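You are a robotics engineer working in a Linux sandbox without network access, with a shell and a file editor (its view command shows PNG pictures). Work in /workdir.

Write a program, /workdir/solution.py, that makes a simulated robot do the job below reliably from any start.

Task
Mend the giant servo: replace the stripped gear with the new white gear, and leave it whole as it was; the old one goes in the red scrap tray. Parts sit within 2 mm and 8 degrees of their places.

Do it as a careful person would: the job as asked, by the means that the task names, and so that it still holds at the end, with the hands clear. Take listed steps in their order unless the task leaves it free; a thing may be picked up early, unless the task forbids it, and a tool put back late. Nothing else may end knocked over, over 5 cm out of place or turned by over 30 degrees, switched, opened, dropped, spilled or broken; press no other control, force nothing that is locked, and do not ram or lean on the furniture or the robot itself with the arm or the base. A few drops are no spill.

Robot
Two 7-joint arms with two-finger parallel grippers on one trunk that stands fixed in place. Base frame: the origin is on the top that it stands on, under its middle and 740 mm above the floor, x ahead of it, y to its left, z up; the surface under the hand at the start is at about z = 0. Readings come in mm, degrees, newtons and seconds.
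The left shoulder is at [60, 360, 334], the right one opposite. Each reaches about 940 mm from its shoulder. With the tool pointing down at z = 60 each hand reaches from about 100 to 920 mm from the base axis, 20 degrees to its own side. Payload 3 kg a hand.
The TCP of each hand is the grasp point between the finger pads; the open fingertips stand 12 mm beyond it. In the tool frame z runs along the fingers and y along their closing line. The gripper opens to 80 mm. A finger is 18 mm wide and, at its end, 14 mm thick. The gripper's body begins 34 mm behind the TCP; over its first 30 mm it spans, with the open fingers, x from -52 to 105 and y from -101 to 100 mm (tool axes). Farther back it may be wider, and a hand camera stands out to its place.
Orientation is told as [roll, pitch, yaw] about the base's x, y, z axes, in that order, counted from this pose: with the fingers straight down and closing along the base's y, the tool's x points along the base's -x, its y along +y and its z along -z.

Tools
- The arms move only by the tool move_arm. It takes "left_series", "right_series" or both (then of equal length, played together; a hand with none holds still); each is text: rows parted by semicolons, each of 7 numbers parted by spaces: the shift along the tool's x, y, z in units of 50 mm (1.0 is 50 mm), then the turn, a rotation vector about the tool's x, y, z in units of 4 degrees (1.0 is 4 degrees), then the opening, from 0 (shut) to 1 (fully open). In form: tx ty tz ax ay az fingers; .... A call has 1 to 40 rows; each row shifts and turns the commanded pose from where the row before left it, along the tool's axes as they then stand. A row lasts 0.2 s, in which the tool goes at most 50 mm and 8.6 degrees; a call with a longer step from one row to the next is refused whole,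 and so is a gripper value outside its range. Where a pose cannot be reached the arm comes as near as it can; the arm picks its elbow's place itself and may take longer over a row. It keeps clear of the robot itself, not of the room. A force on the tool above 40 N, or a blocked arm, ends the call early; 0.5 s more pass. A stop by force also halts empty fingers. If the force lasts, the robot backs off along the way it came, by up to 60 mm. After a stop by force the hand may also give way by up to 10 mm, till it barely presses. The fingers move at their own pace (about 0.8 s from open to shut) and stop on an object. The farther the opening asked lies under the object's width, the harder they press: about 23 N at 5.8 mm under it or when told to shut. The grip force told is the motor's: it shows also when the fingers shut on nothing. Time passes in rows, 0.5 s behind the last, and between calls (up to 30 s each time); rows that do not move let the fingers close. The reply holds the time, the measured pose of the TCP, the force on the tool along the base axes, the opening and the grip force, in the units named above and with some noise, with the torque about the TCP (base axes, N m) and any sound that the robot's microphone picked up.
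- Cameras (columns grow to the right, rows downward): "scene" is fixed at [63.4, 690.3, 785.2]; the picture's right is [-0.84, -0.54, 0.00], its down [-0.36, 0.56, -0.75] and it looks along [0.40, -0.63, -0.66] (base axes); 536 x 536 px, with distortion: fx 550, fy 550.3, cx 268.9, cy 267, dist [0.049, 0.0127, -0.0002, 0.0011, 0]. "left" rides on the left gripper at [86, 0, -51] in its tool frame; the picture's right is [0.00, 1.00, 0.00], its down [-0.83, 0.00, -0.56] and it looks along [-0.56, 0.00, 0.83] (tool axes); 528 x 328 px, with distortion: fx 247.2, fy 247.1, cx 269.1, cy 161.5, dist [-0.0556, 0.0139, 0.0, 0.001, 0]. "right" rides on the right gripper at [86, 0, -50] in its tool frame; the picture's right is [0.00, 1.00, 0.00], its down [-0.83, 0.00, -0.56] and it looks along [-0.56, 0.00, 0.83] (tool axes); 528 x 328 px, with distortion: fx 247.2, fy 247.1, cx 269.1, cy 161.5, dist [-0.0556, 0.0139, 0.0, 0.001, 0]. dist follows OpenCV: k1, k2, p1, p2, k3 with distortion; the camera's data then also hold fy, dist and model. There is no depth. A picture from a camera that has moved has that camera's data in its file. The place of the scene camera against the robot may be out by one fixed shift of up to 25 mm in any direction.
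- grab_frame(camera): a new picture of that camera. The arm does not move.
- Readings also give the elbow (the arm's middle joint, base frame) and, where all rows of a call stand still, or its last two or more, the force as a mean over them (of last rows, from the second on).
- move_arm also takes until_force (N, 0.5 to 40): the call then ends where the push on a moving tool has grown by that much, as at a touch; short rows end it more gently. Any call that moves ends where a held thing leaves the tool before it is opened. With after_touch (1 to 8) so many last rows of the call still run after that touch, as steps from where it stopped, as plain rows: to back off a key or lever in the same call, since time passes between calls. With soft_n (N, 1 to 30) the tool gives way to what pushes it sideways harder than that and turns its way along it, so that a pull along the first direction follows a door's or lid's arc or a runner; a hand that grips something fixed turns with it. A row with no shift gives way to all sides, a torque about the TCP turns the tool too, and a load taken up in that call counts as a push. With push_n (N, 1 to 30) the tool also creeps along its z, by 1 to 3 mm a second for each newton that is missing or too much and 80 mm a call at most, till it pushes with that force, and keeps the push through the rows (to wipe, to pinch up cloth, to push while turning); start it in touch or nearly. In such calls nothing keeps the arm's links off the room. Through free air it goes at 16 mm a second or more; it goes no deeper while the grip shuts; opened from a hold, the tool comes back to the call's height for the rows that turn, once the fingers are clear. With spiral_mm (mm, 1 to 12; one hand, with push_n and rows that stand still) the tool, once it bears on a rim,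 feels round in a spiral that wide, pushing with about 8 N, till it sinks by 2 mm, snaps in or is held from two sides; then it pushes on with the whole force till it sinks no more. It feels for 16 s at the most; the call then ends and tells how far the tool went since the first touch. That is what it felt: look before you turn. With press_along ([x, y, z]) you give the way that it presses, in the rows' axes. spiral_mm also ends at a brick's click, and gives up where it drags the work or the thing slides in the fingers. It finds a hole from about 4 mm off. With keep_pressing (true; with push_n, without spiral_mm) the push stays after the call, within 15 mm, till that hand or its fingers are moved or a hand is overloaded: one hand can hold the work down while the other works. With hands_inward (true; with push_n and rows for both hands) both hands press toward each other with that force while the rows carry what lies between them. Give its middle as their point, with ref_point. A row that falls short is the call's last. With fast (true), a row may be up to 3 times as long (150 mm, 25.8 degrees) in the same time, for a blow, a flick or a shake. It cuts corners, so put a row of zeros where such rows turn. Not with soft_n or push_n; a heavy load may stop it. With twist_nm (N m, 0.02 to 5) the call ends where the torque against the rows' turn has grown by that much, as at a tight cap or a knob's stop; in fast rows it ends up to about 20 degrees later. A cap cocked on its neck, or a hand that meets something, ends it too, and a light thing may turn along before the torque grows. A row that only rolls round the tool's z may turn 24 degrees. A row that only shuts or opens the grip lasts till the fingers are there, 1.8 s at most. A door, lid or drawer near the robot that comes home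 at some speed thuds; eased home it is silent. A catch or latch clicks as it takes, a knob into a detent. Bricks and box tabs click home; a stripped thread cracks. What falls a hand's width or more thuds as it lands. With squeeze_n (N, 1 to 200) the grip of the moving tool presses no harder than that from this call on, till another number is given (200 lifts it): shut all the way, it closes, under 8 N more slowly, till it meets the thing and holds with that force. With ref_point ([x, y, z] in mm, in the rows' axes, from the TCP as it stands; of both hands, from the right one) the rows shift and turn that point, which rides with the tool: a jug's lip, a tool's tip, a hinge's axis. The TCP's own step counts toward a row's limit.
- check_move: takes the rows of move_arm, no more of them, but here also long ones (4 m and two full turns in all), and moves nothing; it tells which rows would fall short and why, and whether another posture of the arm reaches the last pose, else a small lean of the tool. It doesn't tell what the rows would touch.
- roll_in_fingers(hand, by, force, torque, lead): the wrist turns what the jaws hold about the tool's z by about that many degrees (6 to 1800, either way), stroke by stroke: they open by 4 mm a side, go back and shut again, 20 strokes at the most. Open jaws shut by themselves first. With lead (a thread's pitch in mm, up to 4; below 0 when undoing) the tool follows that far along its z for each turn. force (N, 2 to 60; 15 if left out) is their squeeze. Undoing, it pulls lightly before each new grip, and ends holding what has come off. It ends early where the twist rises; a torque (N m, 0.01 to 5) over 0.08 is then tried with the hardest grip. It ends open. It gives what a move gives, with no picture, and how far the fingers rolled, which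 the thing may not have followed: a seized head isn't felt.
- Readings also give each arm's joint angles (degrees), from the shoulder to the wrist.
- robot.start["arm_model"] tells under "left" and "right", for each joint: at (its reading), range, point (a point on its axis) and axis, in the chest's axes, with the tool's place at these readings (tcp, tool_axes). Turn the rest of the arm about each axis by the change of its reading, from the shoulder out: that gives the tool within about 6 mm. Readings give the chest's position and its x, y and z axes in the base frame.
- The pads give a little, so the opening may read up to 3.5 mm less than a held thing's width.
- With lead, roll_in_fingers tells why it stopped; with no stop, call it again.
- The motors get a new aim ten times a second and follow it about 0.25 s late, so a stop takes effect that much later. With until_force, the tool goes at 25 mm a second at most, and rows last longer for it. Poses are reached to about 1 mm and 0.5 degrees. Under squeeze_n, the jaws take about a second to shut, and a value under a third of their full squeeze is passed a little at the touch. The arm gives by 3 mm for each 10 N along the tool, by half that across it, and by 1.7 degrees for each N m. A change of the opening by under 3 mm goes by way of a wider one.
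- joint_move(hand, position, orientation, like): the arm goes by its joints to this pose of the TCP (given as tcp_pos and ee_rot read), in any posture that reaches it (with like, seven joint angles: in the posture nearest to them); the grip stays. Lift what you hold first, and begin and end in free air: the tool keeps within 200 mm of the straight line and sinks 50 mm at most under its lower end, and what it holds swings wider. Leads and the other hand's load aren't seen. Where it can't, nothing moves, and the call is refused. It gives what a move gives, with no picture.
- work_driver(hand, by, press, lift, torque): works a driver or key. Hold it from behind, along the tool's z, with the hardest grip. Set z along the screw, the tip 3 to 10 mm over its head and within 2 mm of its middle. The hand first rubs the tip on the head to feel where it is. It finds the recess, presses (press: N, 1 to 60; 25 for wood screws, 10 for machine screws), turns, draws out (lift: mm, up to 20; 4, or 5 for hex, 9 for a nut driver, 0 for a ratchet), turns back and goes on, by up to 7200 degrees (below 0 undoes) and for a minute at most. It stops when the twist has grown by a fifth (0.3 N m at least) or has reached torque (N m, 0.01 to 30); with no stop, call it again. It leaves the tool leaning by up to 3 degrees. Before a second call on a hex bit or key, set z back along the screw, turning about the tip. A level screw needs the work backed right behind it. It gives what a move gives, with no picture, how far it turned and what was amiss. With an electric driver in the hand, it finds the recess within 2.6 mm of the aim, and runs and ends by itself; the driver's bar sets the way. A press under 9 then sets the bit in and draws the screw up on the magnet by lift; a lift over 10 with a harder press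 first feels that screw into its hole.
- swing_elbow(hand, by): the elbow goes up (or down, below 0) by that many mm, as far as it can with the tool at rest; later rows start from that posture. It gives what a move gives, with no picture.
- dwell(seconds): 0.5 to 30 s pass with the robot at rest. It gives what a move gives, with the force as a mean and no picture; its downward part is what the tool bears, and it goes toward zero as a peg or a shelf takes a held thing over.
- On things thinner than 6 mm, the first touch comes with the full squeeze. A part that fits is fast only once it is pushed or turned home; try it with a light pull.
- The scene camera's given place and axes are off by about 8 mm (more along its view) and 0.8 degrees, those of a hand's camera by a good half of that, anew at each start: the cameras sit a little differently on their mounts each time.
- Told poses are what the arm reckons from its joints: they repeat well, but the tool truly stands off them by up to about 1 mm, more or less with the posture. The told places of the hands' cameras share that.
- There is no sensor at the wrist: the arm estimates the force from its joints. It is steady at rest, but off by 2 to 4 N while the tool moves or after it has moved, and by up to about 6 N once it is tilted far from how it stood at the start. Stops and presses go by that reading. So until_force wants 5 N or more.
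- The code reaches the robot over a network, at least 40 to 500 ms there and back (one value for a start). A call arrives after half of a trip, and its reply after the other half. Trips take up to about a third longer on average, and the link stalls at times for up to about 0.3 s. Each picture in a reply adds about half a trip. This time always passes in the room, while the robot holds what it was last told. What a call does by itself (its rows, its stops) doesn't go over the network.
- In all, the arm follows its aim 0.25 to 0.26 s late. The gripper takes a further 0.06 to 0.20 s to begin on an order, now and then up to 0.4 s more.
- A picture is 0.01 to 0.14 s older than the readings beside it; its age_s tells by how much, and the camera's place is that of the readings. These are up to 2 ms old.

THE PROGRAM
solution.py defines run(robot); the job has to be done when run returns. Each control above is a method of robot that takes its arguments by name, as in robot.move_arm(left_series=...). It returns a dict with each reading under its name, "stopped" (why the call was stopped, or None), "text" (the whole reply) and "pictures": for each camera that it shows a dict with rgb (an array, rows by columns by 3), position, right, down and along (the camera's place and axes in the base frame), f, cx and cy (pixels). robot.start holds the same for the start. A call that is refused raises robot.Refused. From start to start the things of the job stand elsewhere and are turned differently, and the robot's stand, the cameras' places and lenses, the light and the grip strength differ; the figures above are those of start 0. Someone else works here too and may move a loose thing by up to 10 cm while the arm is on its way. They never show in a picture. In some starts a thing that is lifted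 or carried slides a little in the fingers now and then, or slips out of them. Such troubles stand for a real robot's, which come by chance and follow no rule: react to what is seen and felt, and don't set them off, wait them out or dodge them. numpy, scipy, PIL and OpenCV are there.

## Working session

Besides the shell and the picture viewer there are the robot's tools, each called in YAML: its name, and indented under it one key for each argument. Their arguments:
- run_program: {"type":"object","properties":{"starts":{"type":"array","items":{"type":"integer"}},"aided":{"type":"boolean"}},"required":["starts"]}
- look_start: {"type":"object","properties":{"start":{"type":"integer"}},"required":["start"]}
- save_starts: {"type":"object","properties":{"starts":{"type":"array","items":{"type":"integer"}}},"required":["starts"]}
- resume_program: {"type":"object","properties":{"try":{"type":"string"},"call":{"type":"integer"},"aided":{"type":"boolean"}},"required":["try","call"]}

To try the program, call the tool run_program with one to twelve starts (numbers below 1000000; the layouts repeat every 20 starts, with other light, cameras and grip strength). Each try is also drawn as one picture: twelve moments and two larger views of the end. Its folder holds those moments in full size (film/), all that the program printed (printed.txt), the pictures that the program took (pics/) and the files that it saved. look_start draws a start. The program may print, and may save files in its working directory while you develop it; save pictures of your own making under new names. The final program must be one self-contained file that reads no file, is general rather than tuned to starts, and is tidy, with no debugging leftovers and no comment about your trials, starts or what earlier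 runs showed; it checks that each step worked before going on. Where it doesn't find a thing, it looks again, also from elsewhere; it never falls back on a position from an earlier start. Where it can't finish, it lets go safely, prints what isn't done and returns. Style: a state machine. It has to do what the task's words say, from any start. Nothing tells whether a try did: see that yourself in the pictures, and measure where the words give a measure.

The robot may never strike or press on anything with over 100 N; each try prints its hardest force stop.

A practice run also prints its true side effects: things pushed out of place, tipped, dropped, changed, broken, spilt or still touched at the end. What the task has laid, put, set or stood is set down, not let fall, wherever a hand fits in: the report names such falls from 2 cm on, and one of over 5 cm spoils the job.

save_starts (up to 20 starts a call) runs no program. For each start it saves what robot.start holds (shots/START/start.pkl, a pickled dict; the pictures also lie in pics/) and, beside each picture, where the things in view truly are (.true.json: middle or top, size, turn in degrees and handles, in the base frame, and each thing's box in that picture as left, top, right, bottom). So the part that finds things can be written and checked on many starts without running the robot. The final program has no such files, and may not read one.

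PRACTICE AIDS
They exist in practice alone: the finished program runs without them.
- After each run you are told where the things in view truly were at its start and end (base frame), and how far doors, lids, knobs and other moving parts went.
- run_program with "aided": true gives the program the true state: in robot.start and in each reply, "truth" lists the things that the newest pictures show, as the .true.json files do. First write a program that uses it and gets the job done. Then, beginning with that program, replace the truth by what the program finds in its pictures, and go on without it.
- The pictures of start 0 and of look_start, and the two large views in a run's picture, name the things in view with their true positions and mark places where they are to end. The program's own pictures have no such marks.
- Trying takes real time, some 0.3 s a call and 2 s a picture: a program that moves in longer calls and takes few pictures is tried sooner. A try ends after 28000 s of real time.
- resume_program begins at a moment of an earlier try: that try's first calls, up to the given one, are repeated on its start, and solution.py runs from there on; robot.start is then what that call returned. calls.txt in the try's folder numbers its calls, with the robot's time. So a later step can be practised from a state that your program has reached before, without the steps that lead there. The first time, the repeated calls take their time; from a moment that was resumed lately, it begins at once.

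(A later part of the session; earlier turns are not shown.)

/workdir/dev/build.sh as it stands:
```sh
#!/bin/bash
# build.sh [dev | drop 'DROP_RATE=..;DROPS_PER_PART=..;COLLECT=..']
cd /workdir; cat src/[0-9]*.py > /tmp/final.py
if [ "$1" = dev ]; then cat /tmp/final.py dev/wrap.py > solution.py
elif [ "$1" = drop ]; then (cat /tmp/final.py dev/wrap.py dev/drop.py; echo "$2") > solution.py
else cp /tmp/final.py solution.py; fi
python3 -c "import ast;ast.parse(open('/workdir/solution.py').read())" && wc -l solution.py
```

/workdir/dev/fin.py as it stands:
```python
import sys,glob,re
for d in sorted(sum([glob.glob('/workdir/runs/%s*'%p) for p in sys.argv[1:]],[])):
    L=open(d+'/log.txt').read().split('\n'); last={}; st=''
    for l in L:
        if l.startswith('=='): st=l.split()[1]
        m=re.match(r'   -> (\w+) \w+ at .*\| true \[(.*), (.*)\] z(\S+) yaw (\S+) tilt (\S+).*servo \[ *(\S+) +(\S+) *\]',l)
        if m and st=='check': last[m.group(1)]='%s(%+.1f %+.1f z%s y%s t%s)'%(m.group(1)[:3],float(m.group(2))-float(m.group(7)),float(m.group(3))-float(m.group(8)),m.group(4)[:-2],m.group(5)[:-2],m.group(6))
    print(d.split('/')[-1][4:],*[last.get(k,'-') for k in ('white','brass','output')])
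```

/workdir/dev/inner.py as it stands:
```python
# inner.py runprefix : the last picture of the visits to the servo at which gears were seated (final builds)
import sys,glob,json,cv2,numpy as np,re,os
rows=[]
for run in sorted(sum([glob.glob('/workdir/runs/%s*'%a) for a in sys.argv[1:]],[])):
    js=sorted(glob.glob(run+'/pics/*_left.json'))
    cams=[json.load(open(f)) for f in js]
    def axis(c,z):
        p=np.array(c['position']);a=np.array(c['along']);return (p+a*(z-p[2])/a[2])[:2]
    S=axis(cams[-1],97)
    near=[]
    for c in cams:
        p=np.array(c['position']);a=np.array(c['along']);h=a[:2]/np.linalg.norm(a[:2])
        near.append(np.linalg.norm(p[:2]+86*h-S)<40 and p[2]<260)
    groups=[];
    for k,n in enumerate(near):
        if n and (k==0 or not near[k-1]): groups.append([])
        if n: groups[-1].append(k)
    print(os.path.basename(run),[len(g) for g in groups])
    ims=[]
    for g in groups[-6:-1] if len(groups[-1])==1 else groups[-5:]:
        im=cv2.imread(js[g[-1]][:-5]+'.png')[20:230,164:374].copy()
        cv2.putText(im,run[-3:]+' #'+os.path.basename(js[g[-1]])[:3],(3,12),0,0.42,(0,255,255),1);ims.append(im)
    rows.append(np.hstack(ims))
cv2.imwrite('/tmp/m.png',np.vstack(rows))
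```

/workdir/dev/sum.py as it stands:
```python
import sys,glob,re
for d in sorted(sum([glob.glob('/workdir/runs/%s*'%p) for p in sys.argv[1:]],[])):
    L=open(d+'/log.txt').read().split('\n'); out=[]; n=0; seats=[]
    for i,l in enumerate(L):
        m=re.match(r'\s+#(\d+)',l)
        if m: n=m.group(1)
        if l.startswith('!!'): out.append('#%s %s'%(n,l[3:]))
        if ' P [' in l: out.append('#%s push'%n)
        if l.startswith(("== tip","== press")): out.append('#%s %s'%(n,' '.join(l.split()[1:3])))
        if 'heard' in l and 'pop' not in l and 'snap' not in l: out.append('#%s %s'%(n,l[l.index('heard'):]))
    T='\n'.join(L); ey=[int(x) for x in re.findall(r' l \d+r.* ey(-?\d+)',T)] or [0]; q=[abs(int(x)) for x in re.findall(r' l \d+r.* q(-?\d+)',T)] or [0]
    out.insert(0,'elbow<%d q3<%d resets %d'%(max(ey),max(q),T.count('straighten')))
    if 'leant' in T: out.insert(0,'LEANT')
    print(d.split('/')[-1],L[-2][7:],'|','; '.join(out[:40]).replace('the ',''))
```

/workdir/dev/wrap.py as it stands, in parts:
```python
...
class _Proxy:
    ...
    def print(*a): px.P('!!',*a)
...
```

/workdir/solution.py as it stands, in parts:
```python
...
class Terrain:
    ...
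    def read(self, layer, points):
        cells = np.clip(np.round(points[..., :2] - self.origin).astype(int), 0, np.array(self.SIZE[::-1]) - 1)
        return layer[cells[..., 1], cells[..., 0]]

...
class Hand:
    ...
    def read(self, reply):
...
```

run_program:
  starts: [213,200,201,205,208,211,214,215,216,218,219,220]
  aided: true

```text
start 213: the program ran to its end; ended at 279 s after 200 calls; force stops 0; side effects: none; picture: runs/040_start213/film.png
truly, at the start (base frame, mm): white gear middle [287.0, -20.0, 27.0], turned -90.0 degrees; gear cover middle [357.0, 140.0, 89.0], turned -90.0 degrees; red servo arm middle [357.0, 156.0, 117.0], turned -90.0 degrees; red scrap tray top [387.0, -140.0, 16.0], turned -90.0 degrees; servo leaflet middle [642.0, 168.0, 133.0], turned -89.0 degrees; red scrap tray middle [387.0, -140.0, 23.0], turned -90.0 degrees; clamped giant servo middle [357.0, 140.0, 66.0], turned -90.0 degrees; servo project board middle [357.0, 140.0, 14.0], turned -90.0 degrees
truly, at the end (base frame, mm): gear cover middle [356.0, 141.0, 89.0], turned -89.0 degrees; red servo arm middle [356.0, 156.0, 117.0], turned -90.0 degrees; stripped gear middle [388.0, -140.0, 23.0], turned -106.0 degrees; red scrap tray top [387.0, -140.0, 16.0], turned -90.0 degrees; clamped giant servo middle [356.0, 141.0, 66.0], turned -90.0 degrees; servo project board middle [357.0, 140.0, 14.0], turned -90.0 degrees; servo leaflet middle [642.0, 168.0, 133.0], turned -89.0 degrees; red scrap tray middle [387.0, -140.0, 23.0], turned -90.0 degrees; white signal plug middle [387.0, -642.0, 5.0], turned -90.0 degrees

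start 200: the program ran to its end; ended at 298 s after 189 calls; force stops 0; side effects: none; picture: runs/040_start200/film.png
truly, at the start (base frame, mm): white gear middle [287.0, 30.0, 27.0], turned -90.0 degrees; gear cover middle [357.0, 190.0, 89.0], turned -90.0 degrees; red servo arm middle [357.0, 206.0, 117.0], turned -90.0 degrees; red scrap tray top [377.0, 25.0, 16.0], turned 62.0 degrees; servo leaflet middle [638.0, 114.0, 133.0], turned -90.0 degrees; clamped giant servo middle [357.0, 190.0, 66.0], turned -90.0 degrees; red scrap tray middle [377.0, 25.0, 23.0], turned 62.0 degrees; servo project board middle [357.0, 190.0, 14.0], turned -90.0 degrees
truly, at the end (base frame, mm): gear cover middle [356.0, 191.0, 89.0], turned -90.0 degrees; red servo arm middle [356.0, 207.0, 117.0], turned -90.0 degrees; stripped gear middle [377.0, 25.0, 23.0], turned -91.0 degrees; red scrap tray top [377.0, 25.0, 16.0], turned 62.0 degrees; clamped giant servo middle [356.0, 191.0, 66.0], turned -90.0 degrees; servo project board middle [357.0, 190.0, 14.0], turned -90.0 degrees; red scrap tray middle [377.0, 25.0, 23.0], turned 62.0 degrees; servo leaflet middle [638.0, 114.0, 133.0], turned -90.0 degrees; white signal plug middle [387.0, -592.0, 5.0], turned -90.0 degrees

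start 201: the program ran to its end; ended at 257 s after 198 calls; force stops 0; side effects: none; picture: runs/040_start201/film.png
truly, at the start (base frame, mm): white gear middle [237.0, -70.0, 27.0], turned -90.0 degrees; gear cover middle [307.0, 90.0, 89.0], turned -90.0 degrees; red servo arm middle [307.0, 106.0, 117.0], turned -90.0 degrees; red scrap tray top [338.0, -90.0, 16.0], turned 85.0 degrees; servo leaflet middle [589.0, 90.0, 133.0], turned -90.0 degrees; red scrap tray middle [338.0, -90.0, 23.0], turned 85.0 degrees; clamped giant servo middle [307.0, 90.0, 66.0], turned -90.0 degrees; servo project board middle [307.0, 90.0, 14.0], turned -90.0 degrees
truly, at the end (base frame, mm): gear cover middle [307.0, 91.0, 89.0], turned -90.0 degrees; red servo arm middle [306.0, 107.0, 117.0], turned -90.0 degrees; stripped gear middle [338.0, -90.0, 23.0], turned -89.0 degrees; red scrap tray top [338.0, -90.0, 16.0], turned 84.0 degrees; clamped giant servo middle [307.0, 91.0, 66.0], turned -90.0 degrees; servo project board middle [307.0, 90.0, 14.0], turned -90.0 degrees; red scrap tray middle [338.0, -90.0, 23.0], turned 84.0 degrees; servo leaflet middle [589.0, 90.0, 133.0], turned -90.0 degrees; white signal plug middle [337.0, -692.0, 5.0], turned -90.0 degrees

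start 205: the program ran to its end; ended at 278 s after 195 calls; force stops 0; side effects: none; picture: runs/040_start205/film.png
truly, at the start (base frame, mm): white gear middle [287.0, -20.0, 27.0], turned -90.0 degrees; gear cover middle [357.0, 140.0, 89.0], turned -90.0 degrees; red servo arm middle [357.0, 156.0, 117.0], turned -90.0 degrees; red scrap tray top [389.0, -16.0, 16.0], turned -5.0 degrees; servo leaflet middle [644.0, 156.0, 133.0], turned -91.0 degrees; clamped giant servo middle [357.0, 140.0, 66.0], turned -90.0 degrees; servo project board middle [357.0, 140.0, 14.0], turned -90.0 degrees; red scrap tray middle [389.0, -16.0, 23.0], turned -5.0 degrees
truly, at the end (base frame, mm): gear cover middle [356.0, 141.0, 89.0], turned -90.0 degrees; red servo arm middle [356.0, 156.0, 117.0], turned -90.0 degrees; stripped gear middle [389.0, -16.0, 23.0], turned -90.0 degrees; red scrap tray top [389.0, -16.0, 16.0], turned -5.0 degrees; clamped giant servo middle [356.0, 141.0, 66.0], turned -90.0 degrees; servo project board middle [357.0, 140.0, 14.0], turned -90.0 degrees; red scrap tray middle [389.0, -16.0, 23.0], turned -5.0 degrees; servo leaflet middle [644.0, 156.0, 133.0], turned -91.0 degrees; white signal plug middle [387.0, -642.0, 5.0], turned -90.0 degrees

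start 208: the program ran to its end; ended at 251 s after 191 calls; force stops 0; side effects: none; picture: runs/040_start208/film.png
truly, at the start (base frame, mm): white gear middle [287.0, 30.0, 27.0], turned -90.0 degrees; gear cover middle [357.0, 190.0, 89.0], turned -90.0 degrees; red servo arm middle [357.0, 206.0, 117.0], turned -90.0 degrees; red scrap tray top [228.0, 123.0, 16.0], turned 114.0 degrees; servo leaflet middle [637.0, 209.0, 133.0], turned -90.0 degrees; clamped giant servo middle [357.0, 190.0, 66.0], turned -90.0 degrees; servo project board middle [357.0, 190.0, 14.0], turned -90.0 degrees; red scrap tray middle [228.0, 123.0, 23.0], turned 114.0 degrees
truly, at the end (base frame, mm): gear cover middle [357.0, 191.0, 89.0], turned -90.0 degrees; red servo arm middle [357.0, 206.0, 117.0], turned -90.0 degrees; stripped gear middle [229.0, 126.0, 23.0], turned -110.0 degrees; red scrap tray top [228.0, 123.0, 16.0], turned 114.0 degrees; clamped giant servo middle [357.0, 191.0, 66.0], turned -90.0 degrees; servo project board middle [357.0, 190.0, 14.0], turned -90.0 degrees; red scrap tray middle [228.0, 123.0, 23.0], turned 114.0 degrees; servo leaflet middle [637.0, 209.0, 133.0], turned -90.0 degrees; white signal plug middle [387.0, -592.0, 5.0], turned -90.0 degrees

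start 211: the program ran to its end; ended at 250 s after 188 calls; force stops 0; side effects: none; picture: runs/040_start211/film.png
truly, at the start (base frame, mm): white gear middle [287.0, -120.0, 27.0], turned -90.0 degrees; gear cover middle [357.0, 40.0, 89.0], turned -90.0 degrees; red servo arm middle [357.0, 56.0, 117.0], turned -90.0 degrees; red scrap tray top [405.0, -80.0, 16.0], turned 8.0 degrees; servo leaflet middle [646.0, 17.0, 133.0], turned -92.0 degrees; red scrap tray middle [405.0, -80.0, 23.0], turned 8.0 degrees; clamped giant servo middle [357.0, 40.0, 66.0], turned -90.0 degrees
truly, at the end (base frame, mm): gear cover middle [357.0, 41.0, 89.0], turned -90.0 degrees; red servo arm middle [357.0, 56.0, 117.0], turned -90.0 degrees; stripped gear middle [406.0, -80.0, 23.0], turned -110.0 degrees; red scrap tray top [405.0, -80.0, 16.0], turned 8.0 degrees; clamped giant servo middle [357.0, 41.0, 66.0], turned -90.0 degrees; servo project board middle [357.0, 40.0, 14.0], turned -90.0 degrees; red scrap tray middle [405.0, -80.0, 23.0], turned 8.0 degrees; servo leaflet middle [646.0, 17.0, 133.0], turned -92.0 degrees; white signal plug middle [387.0, -742.0, 5.0], turned -90.0 degrees

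start 214: the program ran to its end; ended at 289 s after 190 calls; force stops 0; side effects: none; picture: runs/040_start214/film.png
truly, at the start (base frame, mm): white gear middle [287.0, 30.0, 27.0], turned -90.0 degrees; gear cover middle [357.0, 190.0, 89.0], turned -90.0 degrees; red servo arm middle [357.0, 206.0, 117.0], turned -90.0 degrees; red scrap tray top [293.0, -64.0, 16.0], turned -137.0 degrees; servo leaflet middle [650.0, 188.0, 133.0], turned -89.0 degrees; clamped giant servo middle [357.0, 190.0, 66.0], turned -90.0 degrees; red scrap tray middle [293.0, -64.0, 23.0], turned -137.0 degrees; servo project board middle [357.0, 190.0, 14.0], turned -90.0 degrees
truly, at the end (base frame, mm): gear cover middle [356.0, 191.0, 89.0], turned -89.0 degrees; red servo arm middle [356.0, 206.0, 117.0], turned -90.0 degrees; stripped gear middle [294.0, -63.0, 23.0], turned -91.0 degrees; red scrap tray top [293.0, -64.0, 16.0], turned -137.0 degrees; clamped giant servo middle [356.0, 191.0, 66.0], turned -90.0 degrees; servo project board middle [357.0, 190.0, 14.0], turned -90.0 degrees; servo leaflet middle [650.0, 188.0, 133.0], turned -89.0 degrees; red scrap tray middle [293.0, -64.0, 23.0], turned -137.0 degrees; white signal plug middle [387.0, -592.0, 5.0], turned -90.0 degrees

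start 215: the program ran to its end; ended at 278 s after 198 calls; force stops 0; side effects: none; picture: runs/040_start215/film.png
truly, at the start (base frame, mm): white gear middle [237.0, -70.0, 27.0], turned -90.0 degrees; gear cover middle [307.0, 90.0, 89.0], turned -90.0 degrees; red servo arm middle [307.0, 106.0, 117.0], turned -90.0 degrees; red scrap tray top [231.0, -160.0, 16.0], turned 178.0 degrees; servo leaflet middle [589.0, 90.0, 133.0], turned -90.0 degrees; clamped giant servo middle [307.0, 90.0, 66.0], turned -90.0 degrees; servo project board middle [307.0, 90.0, 14.0], turned -90.0 degrees
truly, at the end (base frame, mm): gear cover middle [306.0, 90.0, 89.0], turned -90.0 degrees; red servo arm middle [307.0, 106.0, 117.0], turned -90.0 degrees; stripped gear middle [232.0, -161.0, 23.0], turned -90.0 degrees; red scrap tray top [231.0, -160.0, 16.0], turned 178.0 degrees; clamped giant servo middle [306.0, 90.0, 66.0], turned -90.0 degrees; servo project board middle [307.0, 90.0, 14.0], turned -90.0 degrees; servo leaflet middle [589.0, 90.0, 133.0], turned -90.0 degrees; red scrap tray middle [231.0, -160.0, 23.0], turned 178.0 degrees; white signal plug middle [337.0, -692.0, 5.0], turned -90.0 degrees

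start 216: the program ran to its end; ended at 300 s after 210 calls; force stops 0; side effects: none; picture: runs/040_start216/film.png
truly, at the start (base frame, mm): white gear middle [287.0, -120.0, 27.0], turned -90.0 degrees; gear cover middle [357.0, 40.0, 89.0], turned -90.0 degrees; red servo arm middle [357.0, 56.0, 117.0], turned -90.0 degrees; servo leaflet middle [642.0, 58.0, 133.0], turned -92.0 degrees
truly, at the end (base frame, mm): gear cover middle [357.0, 40.0, 89.0], turned -90.0 degrees; red servo arm middle [357.0, 56.0, 117.0], turned -90.0 degrees; stripped gear middle [245.0, -204.0, 23.0], turned -90.0 degrees; red scrap tray top [244.0, -204.0, 16.0], turned -163.0 degrees; clamped giant servo middle [357.0, 40.0, 66.0], turned -90.0 degrees; servo project board middle [357.0, 40.0, 14.0], turned -90.0 degrees; servo leaflet middle [642.0, 58.0, 133.0], turned -92.0 degrees; red scrap tray middle [244.0, -204.0, 23.0], turned -163.0 degrees; white signal plug middle [387.0, -742.0, 5.0], turned -90.0 degrees

start 218: the program ran to its end; ended at 308 s after 194 calls; force stops 0; side effects: none; picture: runs/040_start218/film.png
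truly, at the start (base frame, mm): white gear middle [287.0, -120.0, 27.0], turned -90.0 degrees; gear cover middle [357.0, 40.0, 89.0], turned -90.0 degrees; red servo arm middle [357.0, 56.0, 117.0], turned -90.0 degrees; red scrap tray top [197.0, -134.0, 16.0], turned 23.0 degrees; servo leaflet middle [645.0, 47.0, 133.0], turned -89.0 degrees; clamped giant servo middle [357.0, 40.0, 66.0], turned -90.0 degrees; servo project board middle [357.0, 40.0, 14.0], turned -90.0 degrees
truly, at the end (base frame, mm): gear cover middle [357.0, 41.0, 89.0], turned -90.0 degrees; red servo arm middle [357.0, 56.0, 117.0], turned -90.0 degrees; stripped gear middle [198.0, -134.0, 23.0], turned -90.0 degrees; red scrap tray top [197.0, -134.0, 16.0], turned 23.0 degrees; clamped giant servo middle [357.0, 41.0, 66.0], turned -90.0 degrees; servo project board middle [357.0, 40.0, 14.0], turned -90.0 degrees; servo leaflet middle [645.0, 47.0, 133.0], turned -89.0 degrees; red scrap tray middle [197.0, -134.0, 23.0], turned 23.0 degrees; white signal plug middle [387.0, -742.0, 5.0], turned -90.0 degrees

start 219: the program ran to its end; ended at 335 s after 194 calls; force stops 0; side effects: none; picture: runs/040_start219/film.png
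truly, at the start (base frame, mm): white gear middle [287.0, 30.0, 27.0], turned -90.0 degrees; gear cover middle [357.0, 190.0, 89.0], turned -90.0 degrees; red servo arm middle [357.0, 206.0, 117.0], turned -90.0 degrees; red scrap tray top [386.0, 42.0, 16.0], turned -36.0 degrees; servo leaflet middle [644.0, 188.0, 133.0], turned -91.0 degrees; red scrap tray middle [386.0, 42.0, 23.0], turned -36.0 degrees; clamped giant servo middle [357.0, 190.0, 66.0], turned -90.0 degrees; servo project board middle [357.0, 190.0, 14.0], turned -90.0 degrees
truly, at the end (base frame, mm): gear cover middle [356.0, 190.0, 89.0], turned -89.0 degrees; red servo arm middle [356.0, 206.0, 117.0], turned -90.0 degrees; stripped gear middle [387.0, 44.0, 23.0], turned -91.0 degrees; red scrap tray top [386.0, 42.0, 16.0], turned -36.0 degrees; clamped giant servo middle [356.0, 190.0, 66.0], turned -90.0 degrees; servo project board middle [357.0, 190.0, 14.0], turned -90.0 degrees; red scrap tray middle [386.0, 42.0, 23.0], turned -36.0 degrees; servo leaflet middle [644.0, 188.0, 133.0], turned -91.0 degrees; white signal plug middle [387.0, -592.0, 5.0], turned -90.0 degrees

start 220: the program ran to its end; ended at 283 s after 193 calls; force stops 0; side effects: none; picture: runs/040_start220/film.png
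truly, at the start (base frame, mm): white gear middle [287.0, 30.0, 27.0], turned -90.0 degrees; gear cover middle [357.0, 190.0, 89.0], turned -90.0 degrees; red servo arm middle [357.0, 206.0, 117.0], turned -90.0 degrees; red scrap tray top [377.0, 25.0, 16.0], turned 62.0 degrees; servo leaflet middle [638.0, 113.0, 133.0], turned -90.0 degrees; red scrap tray middle [377.0, 25.0, 23.0], turned 62.0 degrees; clamped giant servo middle [357.0, 190.0, 66.0], turned -90.0 degrees; servo project board middle [357.0, 190.0, 14.0], turned -90.0 degrees
truly, at the end (base frame, mm): gear cover middle [357.0, 190.0, 89.0], turned -89.0 degrees; red servo arm middle [356.0, 206.0, 117.0], turned -90.0 degrees; stripped gear middle [378.0, 27.0, 23.0], turned -90.0 degrees; red scrap tray top [377.0, 25.0, 16.0], turned 62.0 degrees; clamped giant servo middle [357.0, 190.0, 66.0], turned -90.0 degrees; servo project board middle [357.0, 190.0, 14.0], turned -90.0 degrees; red scrap tray middle [377.0, 25.0, 23.0], turned 62.0 degrees; servo leaflet middle [638.0, 113.0, 133.0], turned -90.0 degrees; white signal plug middle [387.0, -592.0, 5.0], turned -90.0 degrees
```

```bash
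cd /workdir; cp -r src keep/src_040; python3 dev/sum.py 040 | cut -c1-220; python3 dev/fin.py 040; python3 dev/drift.py 040 | cut -c1-120; grep -h "== search\|== press\|== recover" runs/040*/log.txt | cut -d't' -f1-3 | sort | uniq -c
```

```text
040_start200 t298 | elbow<430 q3<41 resets 0; #189 servo is mended
040_start201 t257 | elbow<447 q3<45 resets 1; #198 servo is mended
040_start205 t277 | elbow<415 q3<41 resets 0; #195 servo is mended
040_start208 t251 | elbow<380 q3<114 resets 1; #191 servo is mended
040_start211 t250 | elbow<416 q3<31 resets 0; #188 servo is mended
040_start213 t279 | elbow<417 q3<33 resets 0; #200 servo is mended
040_start214 t289 | elbow<432 q3<52 resets 0; #190 servo is mended
040_start215 t278 | elbow<432 q3<42 resets 0; #169 press gear; #198 servo is mended
040_start216 t300 | elbow<406 q3<37 resets 1; #182 press gear; #210 servo is mended
040_start218 t308 | elbow<439 q3<39 resets 0; #194 servo is mended
040_start219 t334 | elbow<405 q3<57 resets 1; #194 servo is mended
040_start220 t283 | elbow<431 q3<42 resets 0; #193 servo is mended
start200 whi(+0.7 +15.2 z80 y-1 t0) bra(+0.3 -6.8 z85 y1 t0) out(+0.4 +15.5 z93 y-2 t0)
start201 whi(-0.3 +15.5 z80 y-1 t0) bra(+0.1 -5.8 z85 y-2 t0) out(-0.0 +15.2 z93 y0 t0)
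start205 whi(-0.4 +14.1 z80 y0 t0) bra(-0.2 -6.8 z85 y-1 t0) out(-0.1 +15.2 z93 y0 t0)
start208 whi(-0.8 +15.2 z80 y1 t0) bra(-0.8 -5.8 z85 y-1 t0) out(-0.5 +15.2 z93 y-11 t0)
start211 whi(-0.9 +15.7 z80 y2 t0) bra(-0.7 -6.6 z85 y0 t0) out(-0.8 +15.6 z93 y-1 t0)
start213 whi(-0.7 +15.4 z80 y0 t0) bra(-0.5 -6.8 z85 y-1 t0) out(-0.6 +14.5 z93 y-8 t0)
start214 whi(+0.8 +15.1 z80 y-1 t0) bra(+0.9 -5.9 z85 y1 t0) out(+0.7 +15.2 z93 y-1 t0)
start215 whi(+0.8 +15.3 z80 y-2 t0) bra(+0.4 -6.9 z85 y0 t0) out(+0.3 +15.1 z93 y0 t0)
start216 whi(+0.1 +14.5 z80 y1 t0) bra(+0.1 -6.5 z85 y-12 t0) out(+0.1 +14.5 z93 y0 t0)
start218 whi(-0.1 +15.3 z80 y1 t0) bra(-0.3 -6.9 z85 y1 t0) out(-0.3 +15.4 z93 y1 t0)
start219 whi(+0.8 +15.2 z80 y60 t0) bra(+0.9 -5.9 z85 y0 t0) out(+0.7 +16.0 z93 y1 t0)
start220 whi(-0.6 +14.9 z80 y-1 t0) bra(-0.4 -6.0 z85 y-2 t0) out(-0.6 +14.9 z93 y0 t0)
off servo arm approach               n12 tracked [0. 0. 0.] +- [0. 0. 0.]  true [0. 0.]
off servo arm lift                   n12 tracked [0. 0. 0.] +- [0. 0. 0.]  true [0.   0.08]
off gear cover approach              n12 tracked [-0.02  0.18  0.06] +- [0.11 0.18 0.09]  true [0.   0.08]
off gear cover lift                  n12 tracked [-0.02  0.18  0.06] +- [0.11 0.18 0.09]  true [-0.17  0.17]
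off output gear approach             n12 tracked [-0.23  0.24  0.09] +- [0.25 0.28 0.09]  true [-0.17  0.17]
off output gear lift                 n12 tracked [-0.23  0.24  0.09] +- [0.25 0.28 0.09]  true [-0.17  0.17]
off brass gear approach              n12 tracked [-0.3   0.25  0.04] +- [0.28 0.32 0.09]  true [-0.17  0.17]
off brass gear lift                  n12 tracked [-0.3   0.25  0.04] +- [0.28 0.32 0.09]  true [-0.17  0.17]
off stripped gear approach           n12 tracked [-0.26  0.23 -0.05] +- [0.34 0.29 0.11]  true [-0.17  0.17]
off stripped gear lift               n12 tracked [-0.26  0.23 -0.05] +- [0.34 0.29 0.11]  true [-0.25  0.25]
on white gear check                  n12 tracked [-0.28  0.23 -0.1 ] +- [0.34 0.29 0.12]  true [-0.17  0.25]
on brass gear check                  n12 tracked [-0.33  0.33 -0.08] +- [0.29 0.34 0.09]  true [-0.17  0.25]
on output gear check                 n12 tracked [-0.28  0.26  0.05] +- [0.24 0.28 0.09]  true [-0.17  0.25]
on gear cover check                  n14 tracked [-0.46  0.35  0.04] +- [0.41 0.39 0.14]  true [-0.5   0.21]
on servo arm check                   n12 tracked [-0.64  0.67  0.08] +- [0.47 0.4  0.12]  true [-0.5   0.67]
off stripped gear inspect            n12 tracked [-0.53  0.58  0.19] +- [0.51 0.36 0.12]  true [-0.5   0.67]
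      1 == press gear cover t239 cpu13
      1 == press gear cover t262 cpu19
      1 == search brass gear t162 cpu11
```

```bash
cd /workdir && dev/build.sh && cp solution.py keep/solution_041.py && wc -l solution.py && python3 -c "import ast;ast.parse(open('solution.py').read())" && grep -n "open(\|pickle\|truth\|imwrite\|\.save" solution.py; head -60 solution.py
```

```text
1605 solution.py
1605 solution.py
"""Mend the giant servo: take it apart, swap the stripped gear for the white one and close it again.

The left hand does the work and measures everything with its own camera, by laying models of the things on
the edges in its pictures. Lengths are in mm and angles in degrees, in the robot's base frame.
"""
import math
from collections import defaultdict
from contextlib import suppress
from enum import Enum, auto
from functools import cached_property
from itertools import islice, product
from operator import itemgetter
from typing import NamedTuple

import cv2
import numpy as np
from scipy.spatial.transform import Rotation


# ---------------------------------------------------------------- geometry

DOWN = np.diag([-1.0, 1.0, -1.0])


def turn(vector):
    """The rotation matrix of a rotation vector in degrees."""
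    return cv2.Rodrigues(np.radians(np.asarray(vector, float)))[0]


def turn_vector(matrix):
    return Rotation.from_matrix(matrix).as_rotvec(degrees=True)


def about_z(degrees):
    return turn([0, 0, degrees])


def wrap(degrees, period=360.0):
    return (degrees + period / 2) % period - period / 2


def norm(vector):
    return float(np.linalg.norm(vector))


class Pose:
    """A rigid placement: position p and rotation matrix R."""

    def __init__(self, p=(0, 0, 0), R=None):
        self.p = np.array(p, float)
        self.R = np.eye(3) if R is None else np.array(R, float)

    def __call__(self, points):
        return np.asarray(points, float) @ self.R.T + self.p

    def __mul__(self, other):
        return Pose(self(other.p), self.R @ other.R)

    def inv(self):
        return Pose(-self.R.T @ self.p, self.R.T)
```

run_program:
  starts: [300,301,302,303,304,305,306,307,308,309]
  aided: false

```text
start 300: the program ran to its end; ended at 308 s after 193 calls; force stops 0; side effects: none; picture: runs/041_start300/film.png
truly, at the start (base frame, mm): white gear middle [287.0, 30.0, 27.0], turned -90.0 degrees; gear cover middle [357.0, 190.0, 89.0], turned -90.0 degrees; red servo arm middle [357.0, 206.0, 117.0], turned -90.0 degrees; red scrap tray top [377.0, 25.0, 16.0], turned 62.0 degrees; servo leaflet middle [638.0, 113.0, 133.0], turned -90.0 degrees; red scrap tray middle [377.0, 25.0, 23.0], turned 62.0 degrees; clamped giant servo middle [357.0, 190.0, 66.0], turned -90.0 degrees
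truly, at the end (base frame, mm): gear cover middle [356.0, 191.0, 89.0], turned -89.0 degrees; red servo arm middle [356.0, 206.0, 117.0], turned -89.0 degrees; stripped gear middle [377.0, 27.0, 23.0], turned -93.0 degrees; red scrap tray top [377.0, 25.0, 16.0], turned 62.0 degrees; clamped giant servo middle [356.0, 191.0, 66.0], turned -90.0 degrees; servo project board middle [357.0, 190.0, 14.0], turned -90.0 degrees; red scrap tray middle [377.0, 25.0, 23.0], turned 62.0 degrees; servo leaflet middle [638.0, 113.0, 133.0], turned -90.0 degrees; white signal plug middle [387.0, -592.0, 5.0], turned -90.0 degrees
the servo is mended

start 301: the program ran to its end; ended at 268 s after 195 calls; force stops 0; side effects: none; picture: runs/041_start301/film.png
truly, at the start (base frame, mm): white gear middle [237.0, -70.0, 27.0], turned -90.0 degrees; gear cover middle [307.0, 90.0, 89.0], turned -90.0 degrees; red servo arm middle [307.0, 106.0, 117.0], turned -90.0 degrees; red scrap tray top [338.0, -90.0, 16.0], turned 85.0 degrees; servo leaflet middle [589.0, 90.0, 133.0], turned -90.0 degrees; red scrap tray middle [338.0, -90.0, 23.0], turned 85.0 degrees; clamped giant servo middle [307.0, 90.0, 66.0], turned -90.0 degrees; servo project board middle [307.0, 90.0, 14.0], turned -90.0 degrees
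truly, at the end (base frame, mm): gear cover middle [307.0, 90.0, 89.0], turned -90.0 degrees; red servo arm middle [307.0, 106.0, 117.0], turned -89.0 degrees; stripped gear middle [338.0, -90.0, 23.0], turned -91.0 degrees; red scrap tray top [338.0, -90.0, 16.0], turned 85.0 degrees; clamped giant servo middle [307.0, 90.0, 66.0], turned -90.0 degrees; servo project board middle [307.0, 90.0, 14.0], turned -90.0 degrees; red scrap tray middle [338.0, -90.0, 23.0], turned 85.0 degrees; servo leaflet middle [589.0, 90.0, 133.0], turned -90.0 degrees; white signal plug middle [337.0, -692.0, 5.0], turned -90.0 degrees
the servo is mended

start 302: the program ran to its end; ended at 318 s after 189 calls; force stops 0; side effects: none; picture: runs/041_start302/film.png
truly, at the start (base frame, mm): white gear middle [287.0, -20.0, 27.0], turned -90.0 degrees; gear cover middle [357.0, 140.0, 89.0], turned -90.0 degrees; red servo arm middle [357.0, 156.0, 117.0], turned -90.0 degrees; red scrap tray top [298.0, -111.0, 16.0], turned 136.0 degrees; servo leaflet middle [646.0, 156.0, 133.0], turned -90.0 degrees; clamped giant servo middle [357.0, 140.0, 66.0], turned -90.0 degrees; red scrap tray middle [298.0, -111.0, 23.0], turned 136.0 degrees; servo project board middle [357.0, 140.0, 14.0], turned -90.0 degrees
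truly, at the end (base frame, mm): gear cover middle [357.0, 140.0, 89.0], turned -90.0 degrees; red servo arm middle [357.0, 156.0, 117.0], turned -90.0 degrees; stripped gear middle [298.0, -109.0, 23.0], turned -90.0 degrees; red scrap tray top [298.0, -111.0, 16.0], turned 136.0 degrees; clamped giant servo middle [357.0, 140.0, 66.0], turned -90.0 degrees; servo project board middle [357.0, 140.0, 14.0], turned -90.0 degrees; servo leaflet middle [646.0, 156.0, 133.0], turned -90.0 degrees; red scrap tray middle [298.0, -111.0, 23.0], turned 136.0 degrees; white signal plug middle [387.0, -642.0, 5.0], turned -90.0 degrees
the servo is mended

start 303: the program ran to its end; ended at 331 s after 193 calls; force stops 0; side effects: none; picture: runs/041_start303/film.png
truly, at the start (base frame, mm): white gear middle [287.0, -20.0, 27.0], turned -90.0 degrees; gear cover middle [357.0, 140.0, 89.0], turned -90.0 degrees; red servo arm middle [357.0, 156.0, 117.0], turned -90.0 degrees; red scrap tray top [387.0, -140.0, 16.0], turned -90.0 degrees; servo leaflet middle [636.0, 173.0, 133.0], turned -90.0 degrees; clamped giant servo middle [357.0, 140.0, 66.0], turned -90.0 degrees; red scrap tray middle [387.0, -140.0, 23.0], turned -90.0 degrees; servo project board middle [357.0, 140.0, 14.0], turned -90.0 degrees
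truly, at the end (base frame, mm): gear cover middle [357.0, 140.0, 89.0], turned -90.0 degrees; red servo arm middle [357.0, 156.0, 117.0], turned -90.0 degrees; stripped gear middle [388.0, -140.0, 23.0], turned -91.0 degrees; red scrap tray top [387.0, -140.0, 16.0], turned -90.0 degrees; clamped giant servo middle [357.0, 140.0, 66.0], turned -90.0 degrees; servo project board middle [357.0, 140.0, 14.0], turned -90.0 degrees; servo leaflet middle [636.0, 173.0, 133.0], turned -90.0 degrees; red scrap tray middle [387.0, -140.0, 23.0], turned -90.0 degrees; white signal plug middle [387.0, -642.0, 5.0], turned -90.0 degrees
the servo is mended

start 304: the program ran to its end; ended at 301 s after 222 calls; force stops 0; side effects: none; picture: runs/041_start304/film.png
truly, at the start (base frame, mm): white gear middle [287.0, -120.0, 27.0], turned -90.0 degrees; gear cover middle [357.0, 40.0, 89.0], turned -90.0 degrees; red servo arm middle [357.0, 56.0, 117.0], turned -90.0 degrees; red scrap tray top [366.0, -77.0, 16.0], turned -1.0 degrees; servo leaflet middle [643.0, 21.0, 133.0], turned -89.0 degrees; clamped giant servo middle [357.0, 40.0, 66.0], turned -90.0 degrees; red scrap tray middle [366.0, -77.0, 23.0], turned -1.0 degrees; servo project board middle [357.0, 40.0, 14.0], turned -90.0 degrees
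truly, at the end (base frame, mm): gear cover middle [357.0, 40.0, 89.0], turned -90.0 degrees; red servo arm middle [357.0, 56.0, 117.0], turned -90.0 degrees; stripped gear middle [365.0, -78.0, 23.0], turned -49.0 degrees; red scrap tray top [366.0, -77.0, 16.0], turned -1.0 degrees; clamped giant servo middle [357.0, 40.0, 66.0], turned -90.0 degrees; servo project board middle [357.0, 40.0, 14.0], turned -90.0 degrees; red scrap tray middle [366.0, -77.0, 23.0], turned -1.0 degrees; servo leaflet middle [643.0, 21.0, 133.0], turned -89.0 degrees; white signal plug middle [387.0, -742.0, 5.0], turned -90.0 degrees
the servo is mended

start 305: the program ran to its end; ended at 254 s after 189 calls; force stops 0; side effects: none; picture: runs/041_start305/film.png
truly, at the start (base frame, mm): white gear middle [287.0, -20.0, 27.0], turned -90.0 degrees; gear cover middle [357.0, 140.0, 89.0], turned -90.0 degrees; red servo arm middle [357.0, 156.0, 117.0], turned -90.0 degrees; red scrap tray top [389.0, -16.0, 16.0], turned -5.0 degrees; red scrap tray middle [389.0, -16.0, 23.0], turned -5.0 degrees; servo leaflet middle [644.0, 156.0, 133.0], turned -91.0 degrees; clamped giant servo middle [357.0, 140.0, 66.0], turned -90.0 degrees; servo project board middle [357.0, 140.0, 14.0], turned -90.0 degrees
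truly, at the end (base frame, mm): gear cover middle [356.0, 141.0, 89.0], turned -90.0 degrees; red servo arm middle [356.0, 156.0, 117.0], turned -90.0 degrees; stripped gear middle [389.0, -16.0, 23.0], turned -90.0 degrees; red scrap tray top [389.0, -16.0, 16.0], turned -5.0 degrees; clamped giant servo middle [356.0, 141.0, 66.0], turned -90.0 degrees; servo project board middle [357.0, 140.0, 14.0], turned -90.0 degrees; red scrap tray middle [389.0, -16.0, 23.0], turned -5.0 degrees; servo leaflet middle [644.0, 156.0, 133.0], turned -91.0 degrees; white signal plug middle [387.0, -642.0, 5.0], turned -90.0 degrees
the servo is mended

start 306: the program ran to its end; ended at 293 s after 200 calls; force stops 0; side effects: none; picture: runs/041_start306/film.png
truly, at the start (base frame, mm): white gear middle [237.0, -120.0, 27.0], turned -90.0 degrees; gear cover middle [307.0, 40.0, 89.0], turned -90.0 degrees; red servo arm middle [307.0, 56.0, 117.0], turned -90.0 degrees; red scrap tray top [222.0, -211.0, 16.0], turned 62.0 degrees; servo leaflet middle [600.0, 37.0, 133.0], turned -90.0 degrees; clamped giant servo middle [307.0, 40.0, 66.0], turned -90.0 degrees; servo project board middle [307.0, 40.0, 14.0], turned -90.0 degrees
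truly, at the end (base frame, mm): gear cover middle [307.0, 41.0, 89.0], turned -89.0 degrees; red servo arm middle [307.0, 56.0, 117.0], turned -90.0 degrees; stripped gear middle [222.0, -210.0, 23.0], turned -90.0 degrees; red scrap tray top [222.0, -211.0, 16.0], turned 62.0 degrees; clamped giant servo middle [307.0, 41.0, 66.0], turned -90.0 degrees; servo project board middle [307.0, 40.0, 14.0], turned -90.0 degrees; servo leaflet middle [600.0, 37.0, 133.0], turned -90.0 degrees; red scrap tray middle [222.0, -211.0, 23.0], turned 62.0 degrees; white signal plug middle [337.0, -742.0, 5.0], turned -90.0 degrees
the servo arm has shifted in the fingers
the gear cover stops 5.5 mm above its seat
the servo is mended

start 307: the program ran to its end; ended at 327 s after 194 calls; force stops 0; side effects: none; picture: runs/041_start307/film.png
truly, at the start (base frame, mm): white gear middle [237.0, -20.0, 27.0], turned -90.0 degrees; gear cover middle [307.0, 140.0, 89.0], turned -90.0 degrees; red servo arm middle [307.0, 156.0, 117.0], turned -90.0 degrees; red scrap tray top [285.0, -102.0, 16.0], turned -18.0 degrees; servo leaflet middle [597.0, 135.0, 133.0], turned -90.0 degrees; red scrap tray middle [285.0, -102.0, 23.0], turned -18.0 degrees; clamped giant servo middle [307.0, 140.0, 66.0], turned -90.0 degrees; servo project board middle [307.0, 140.0, 14.0], turned -90.0 degrees
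truly, at the end (base frame, mm): gear cover middle [307.0, 141.0, 89.0], turned -90.0 degrees; red servo arm middle [307.0, 156.0, 117.0], turned -90.0 degrees; stripped gear middle [286.0, -101.0, 23.0], turned -91.0 degrees; red scrap tray top [285.0, -102.0, 16.0], turned -18.0 degrees; clamped giant servo middle [307.0, 141.0, 66.0], turned -90.0 degrees; servo project board middle [307.0, 140.0, 14.0], turned -90.0 degrees; servo leaflet middle [597.0, 135.0, 133.0], turned -90.0 degrees; red scrap tray middle [285.0, -102.0, 23.0], turned -18.0 degrees; white signal plug middle [337.0, -642.0, 5.0], turned -90.0 degrees
the servo is mended

start 308: the program ran to its end; ended at 317 s after 209 calls; force stops 0; side effects: none; picture: runs/041_start308/film.png
truly, at the start (base frame, mm): white gear middle [287.0, 30.0, 27.0], turned -90.0 degrees; gear cover middle [357.0, 190.0, 89.0], turned -90.0 degrees; red servo arm middle [357.0, 206.0, 117.0], turned -90.0 degrees; red scrap tray top [228.0, 123.0, 16.0], turned 114.0 degrees; servo leaflet middle [637.0, 209.0, 133.0], turned -90.0 degrees; clamped giant servo middle [357.0, 190.0, 66.0], turned -90.0 degrees; servo project board middle [357.0, 190.0, 14.0], turned -90.0 degrees
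truly, at the end (base frame, mm): gear cover middle [357.0, 191.0, 89.0], turned -89.0 degrees; red servo arm middle [356.0, 206.0, 117.0], turned -90.0 degrees; stripped gear middle [227.0, 124.0, 23.0], turned -30.0 degrees; red scrap tray top [228.0, 123.0, 16.0], turned 114.0 degrees; clamped giant servo middle [357.0, 191.0, 66.0], turned -90.0 degrees; servo project board middle [357.0, 190.0, 14.0], turned -90.0 degrees; red scrap tray middle [228.0, 123.0, 23.0], turned 114.0 degrees; servo leaflet middle [637.0, 209.0, 133.0], turned -90.0 degrees; white signal plug middle [387.0, -592.0, 5.0], turned -90.0 degrees
the servo is mended

start 309: the program ran to its end; ended at 318 s after 218 calls; force stops 0; side effects: none; picture: runs/041_start309/film.png
truly, at the start (base frame, mm): white gear middle [287.0, -20.0, 27.0], turned -90.0 degrees; gear cover middle [357.0, 140.0, 89.0], turned -90.0 degrees; red servo arm middle [357.0, 156.0, 117.0], turned -90.0 degrees; red scrap tray top [298.0, -115.0, 16.0], turned -109.0 degrees; servo leaflet middle [640.0, 119.0, 133.0], turned -91.0 degrees; clamped giant servo middle [357.0, 140.0, 66.0], turned -90.0 degrees; red scrap tray middle [298.0, -115.0, 23.0], turned -109.0 degrees; servo project board middle [357.0, 140.0, 14.0], turned -90.0 degrees
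truly, at the end (base frame, mm): gear cover middle [355.0, 141.0, 89.0], turned -90.0 degrees; red servo arm middle [355.0, 157.0, 117.0], turned -89.0 degrees; stripped gear middle [298.0, -115.0, 23.0], turned -98.0 degrees; red scrap tray top [298.0, -115.0, 16.0], turned -109.0 degrees; clamped giant servo middle [355.0, 141.0, 66.0], turned -90.0 degrees; servo project board middle [357.0, 140.0, 14.0], turned -90.0 degrees; servo leaflet middle [640.0, 119.0, 133.0], turned -91.0 degrees; red scrap tray middle [298.0, -115.0, 23.0], turned -109.0 degrees; white signal plug middle [387.0, -642.0, 5.0], turned -90.0 degrees
LIFT: a move was stopped
the servo is mended
```

```bash
cd /workdir && python3 dev/inner.py 041 && python3 -c "
from PIL import Image; print(Image.open('/tmp/m.png').size)"; cat runs/041_start309/printed.txt; grep -n -i "stop" runs/041_start309/calls.txt | head; head -5 runs/041_start309/calls.txt | cut -c1-300
```

```text
041_start300 [3, 2, 2, 2, 2, 2, 2, 2, 2, 2, 2, 1]
041_start301 [3, 2, 2, 2, 2, 2, 2, 2, 2, 2, 2, 1]
041_start302 [3, 2, 2, 2, 2, 2, 2, 2, 2, 2, 2, 1]
041_start303 [3, 2, 2, 2, 2, 2, 2, 2, 2, 2, 2, 1]
041_start304 [3, 2, 2, 2, 2, 2, 2, 2, 2, 2, 2, 1]
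041_start305 [3, 2, 2, 2, 2, 2, 2, 2, 2, 2, 2, 1]
041_start306 [3, 2, 2, 2, 2, 2, 2, 2, 2, 3, 2, 1]
041_start307 [3, 2, 2, 2, 2, 2, 2, 2, 2, 2, 2, 1]
041_start308 [3, 2, 2, 2, 2, 2, 2, 2, 2, 2, 3, 1]
041_start309 [3, 2, 1, 3, 2, 2, 2, 2, 2, 2, 2, 2, 2, 1]
(1050, 2100)
LIFT: a move was stopped
the servo is mended
1 1.6 s move_arm
2 3.2 s move_arm
3 7.5 s move_arm
4 10.8 s move_arm
5 10.9 s grab_frame
```

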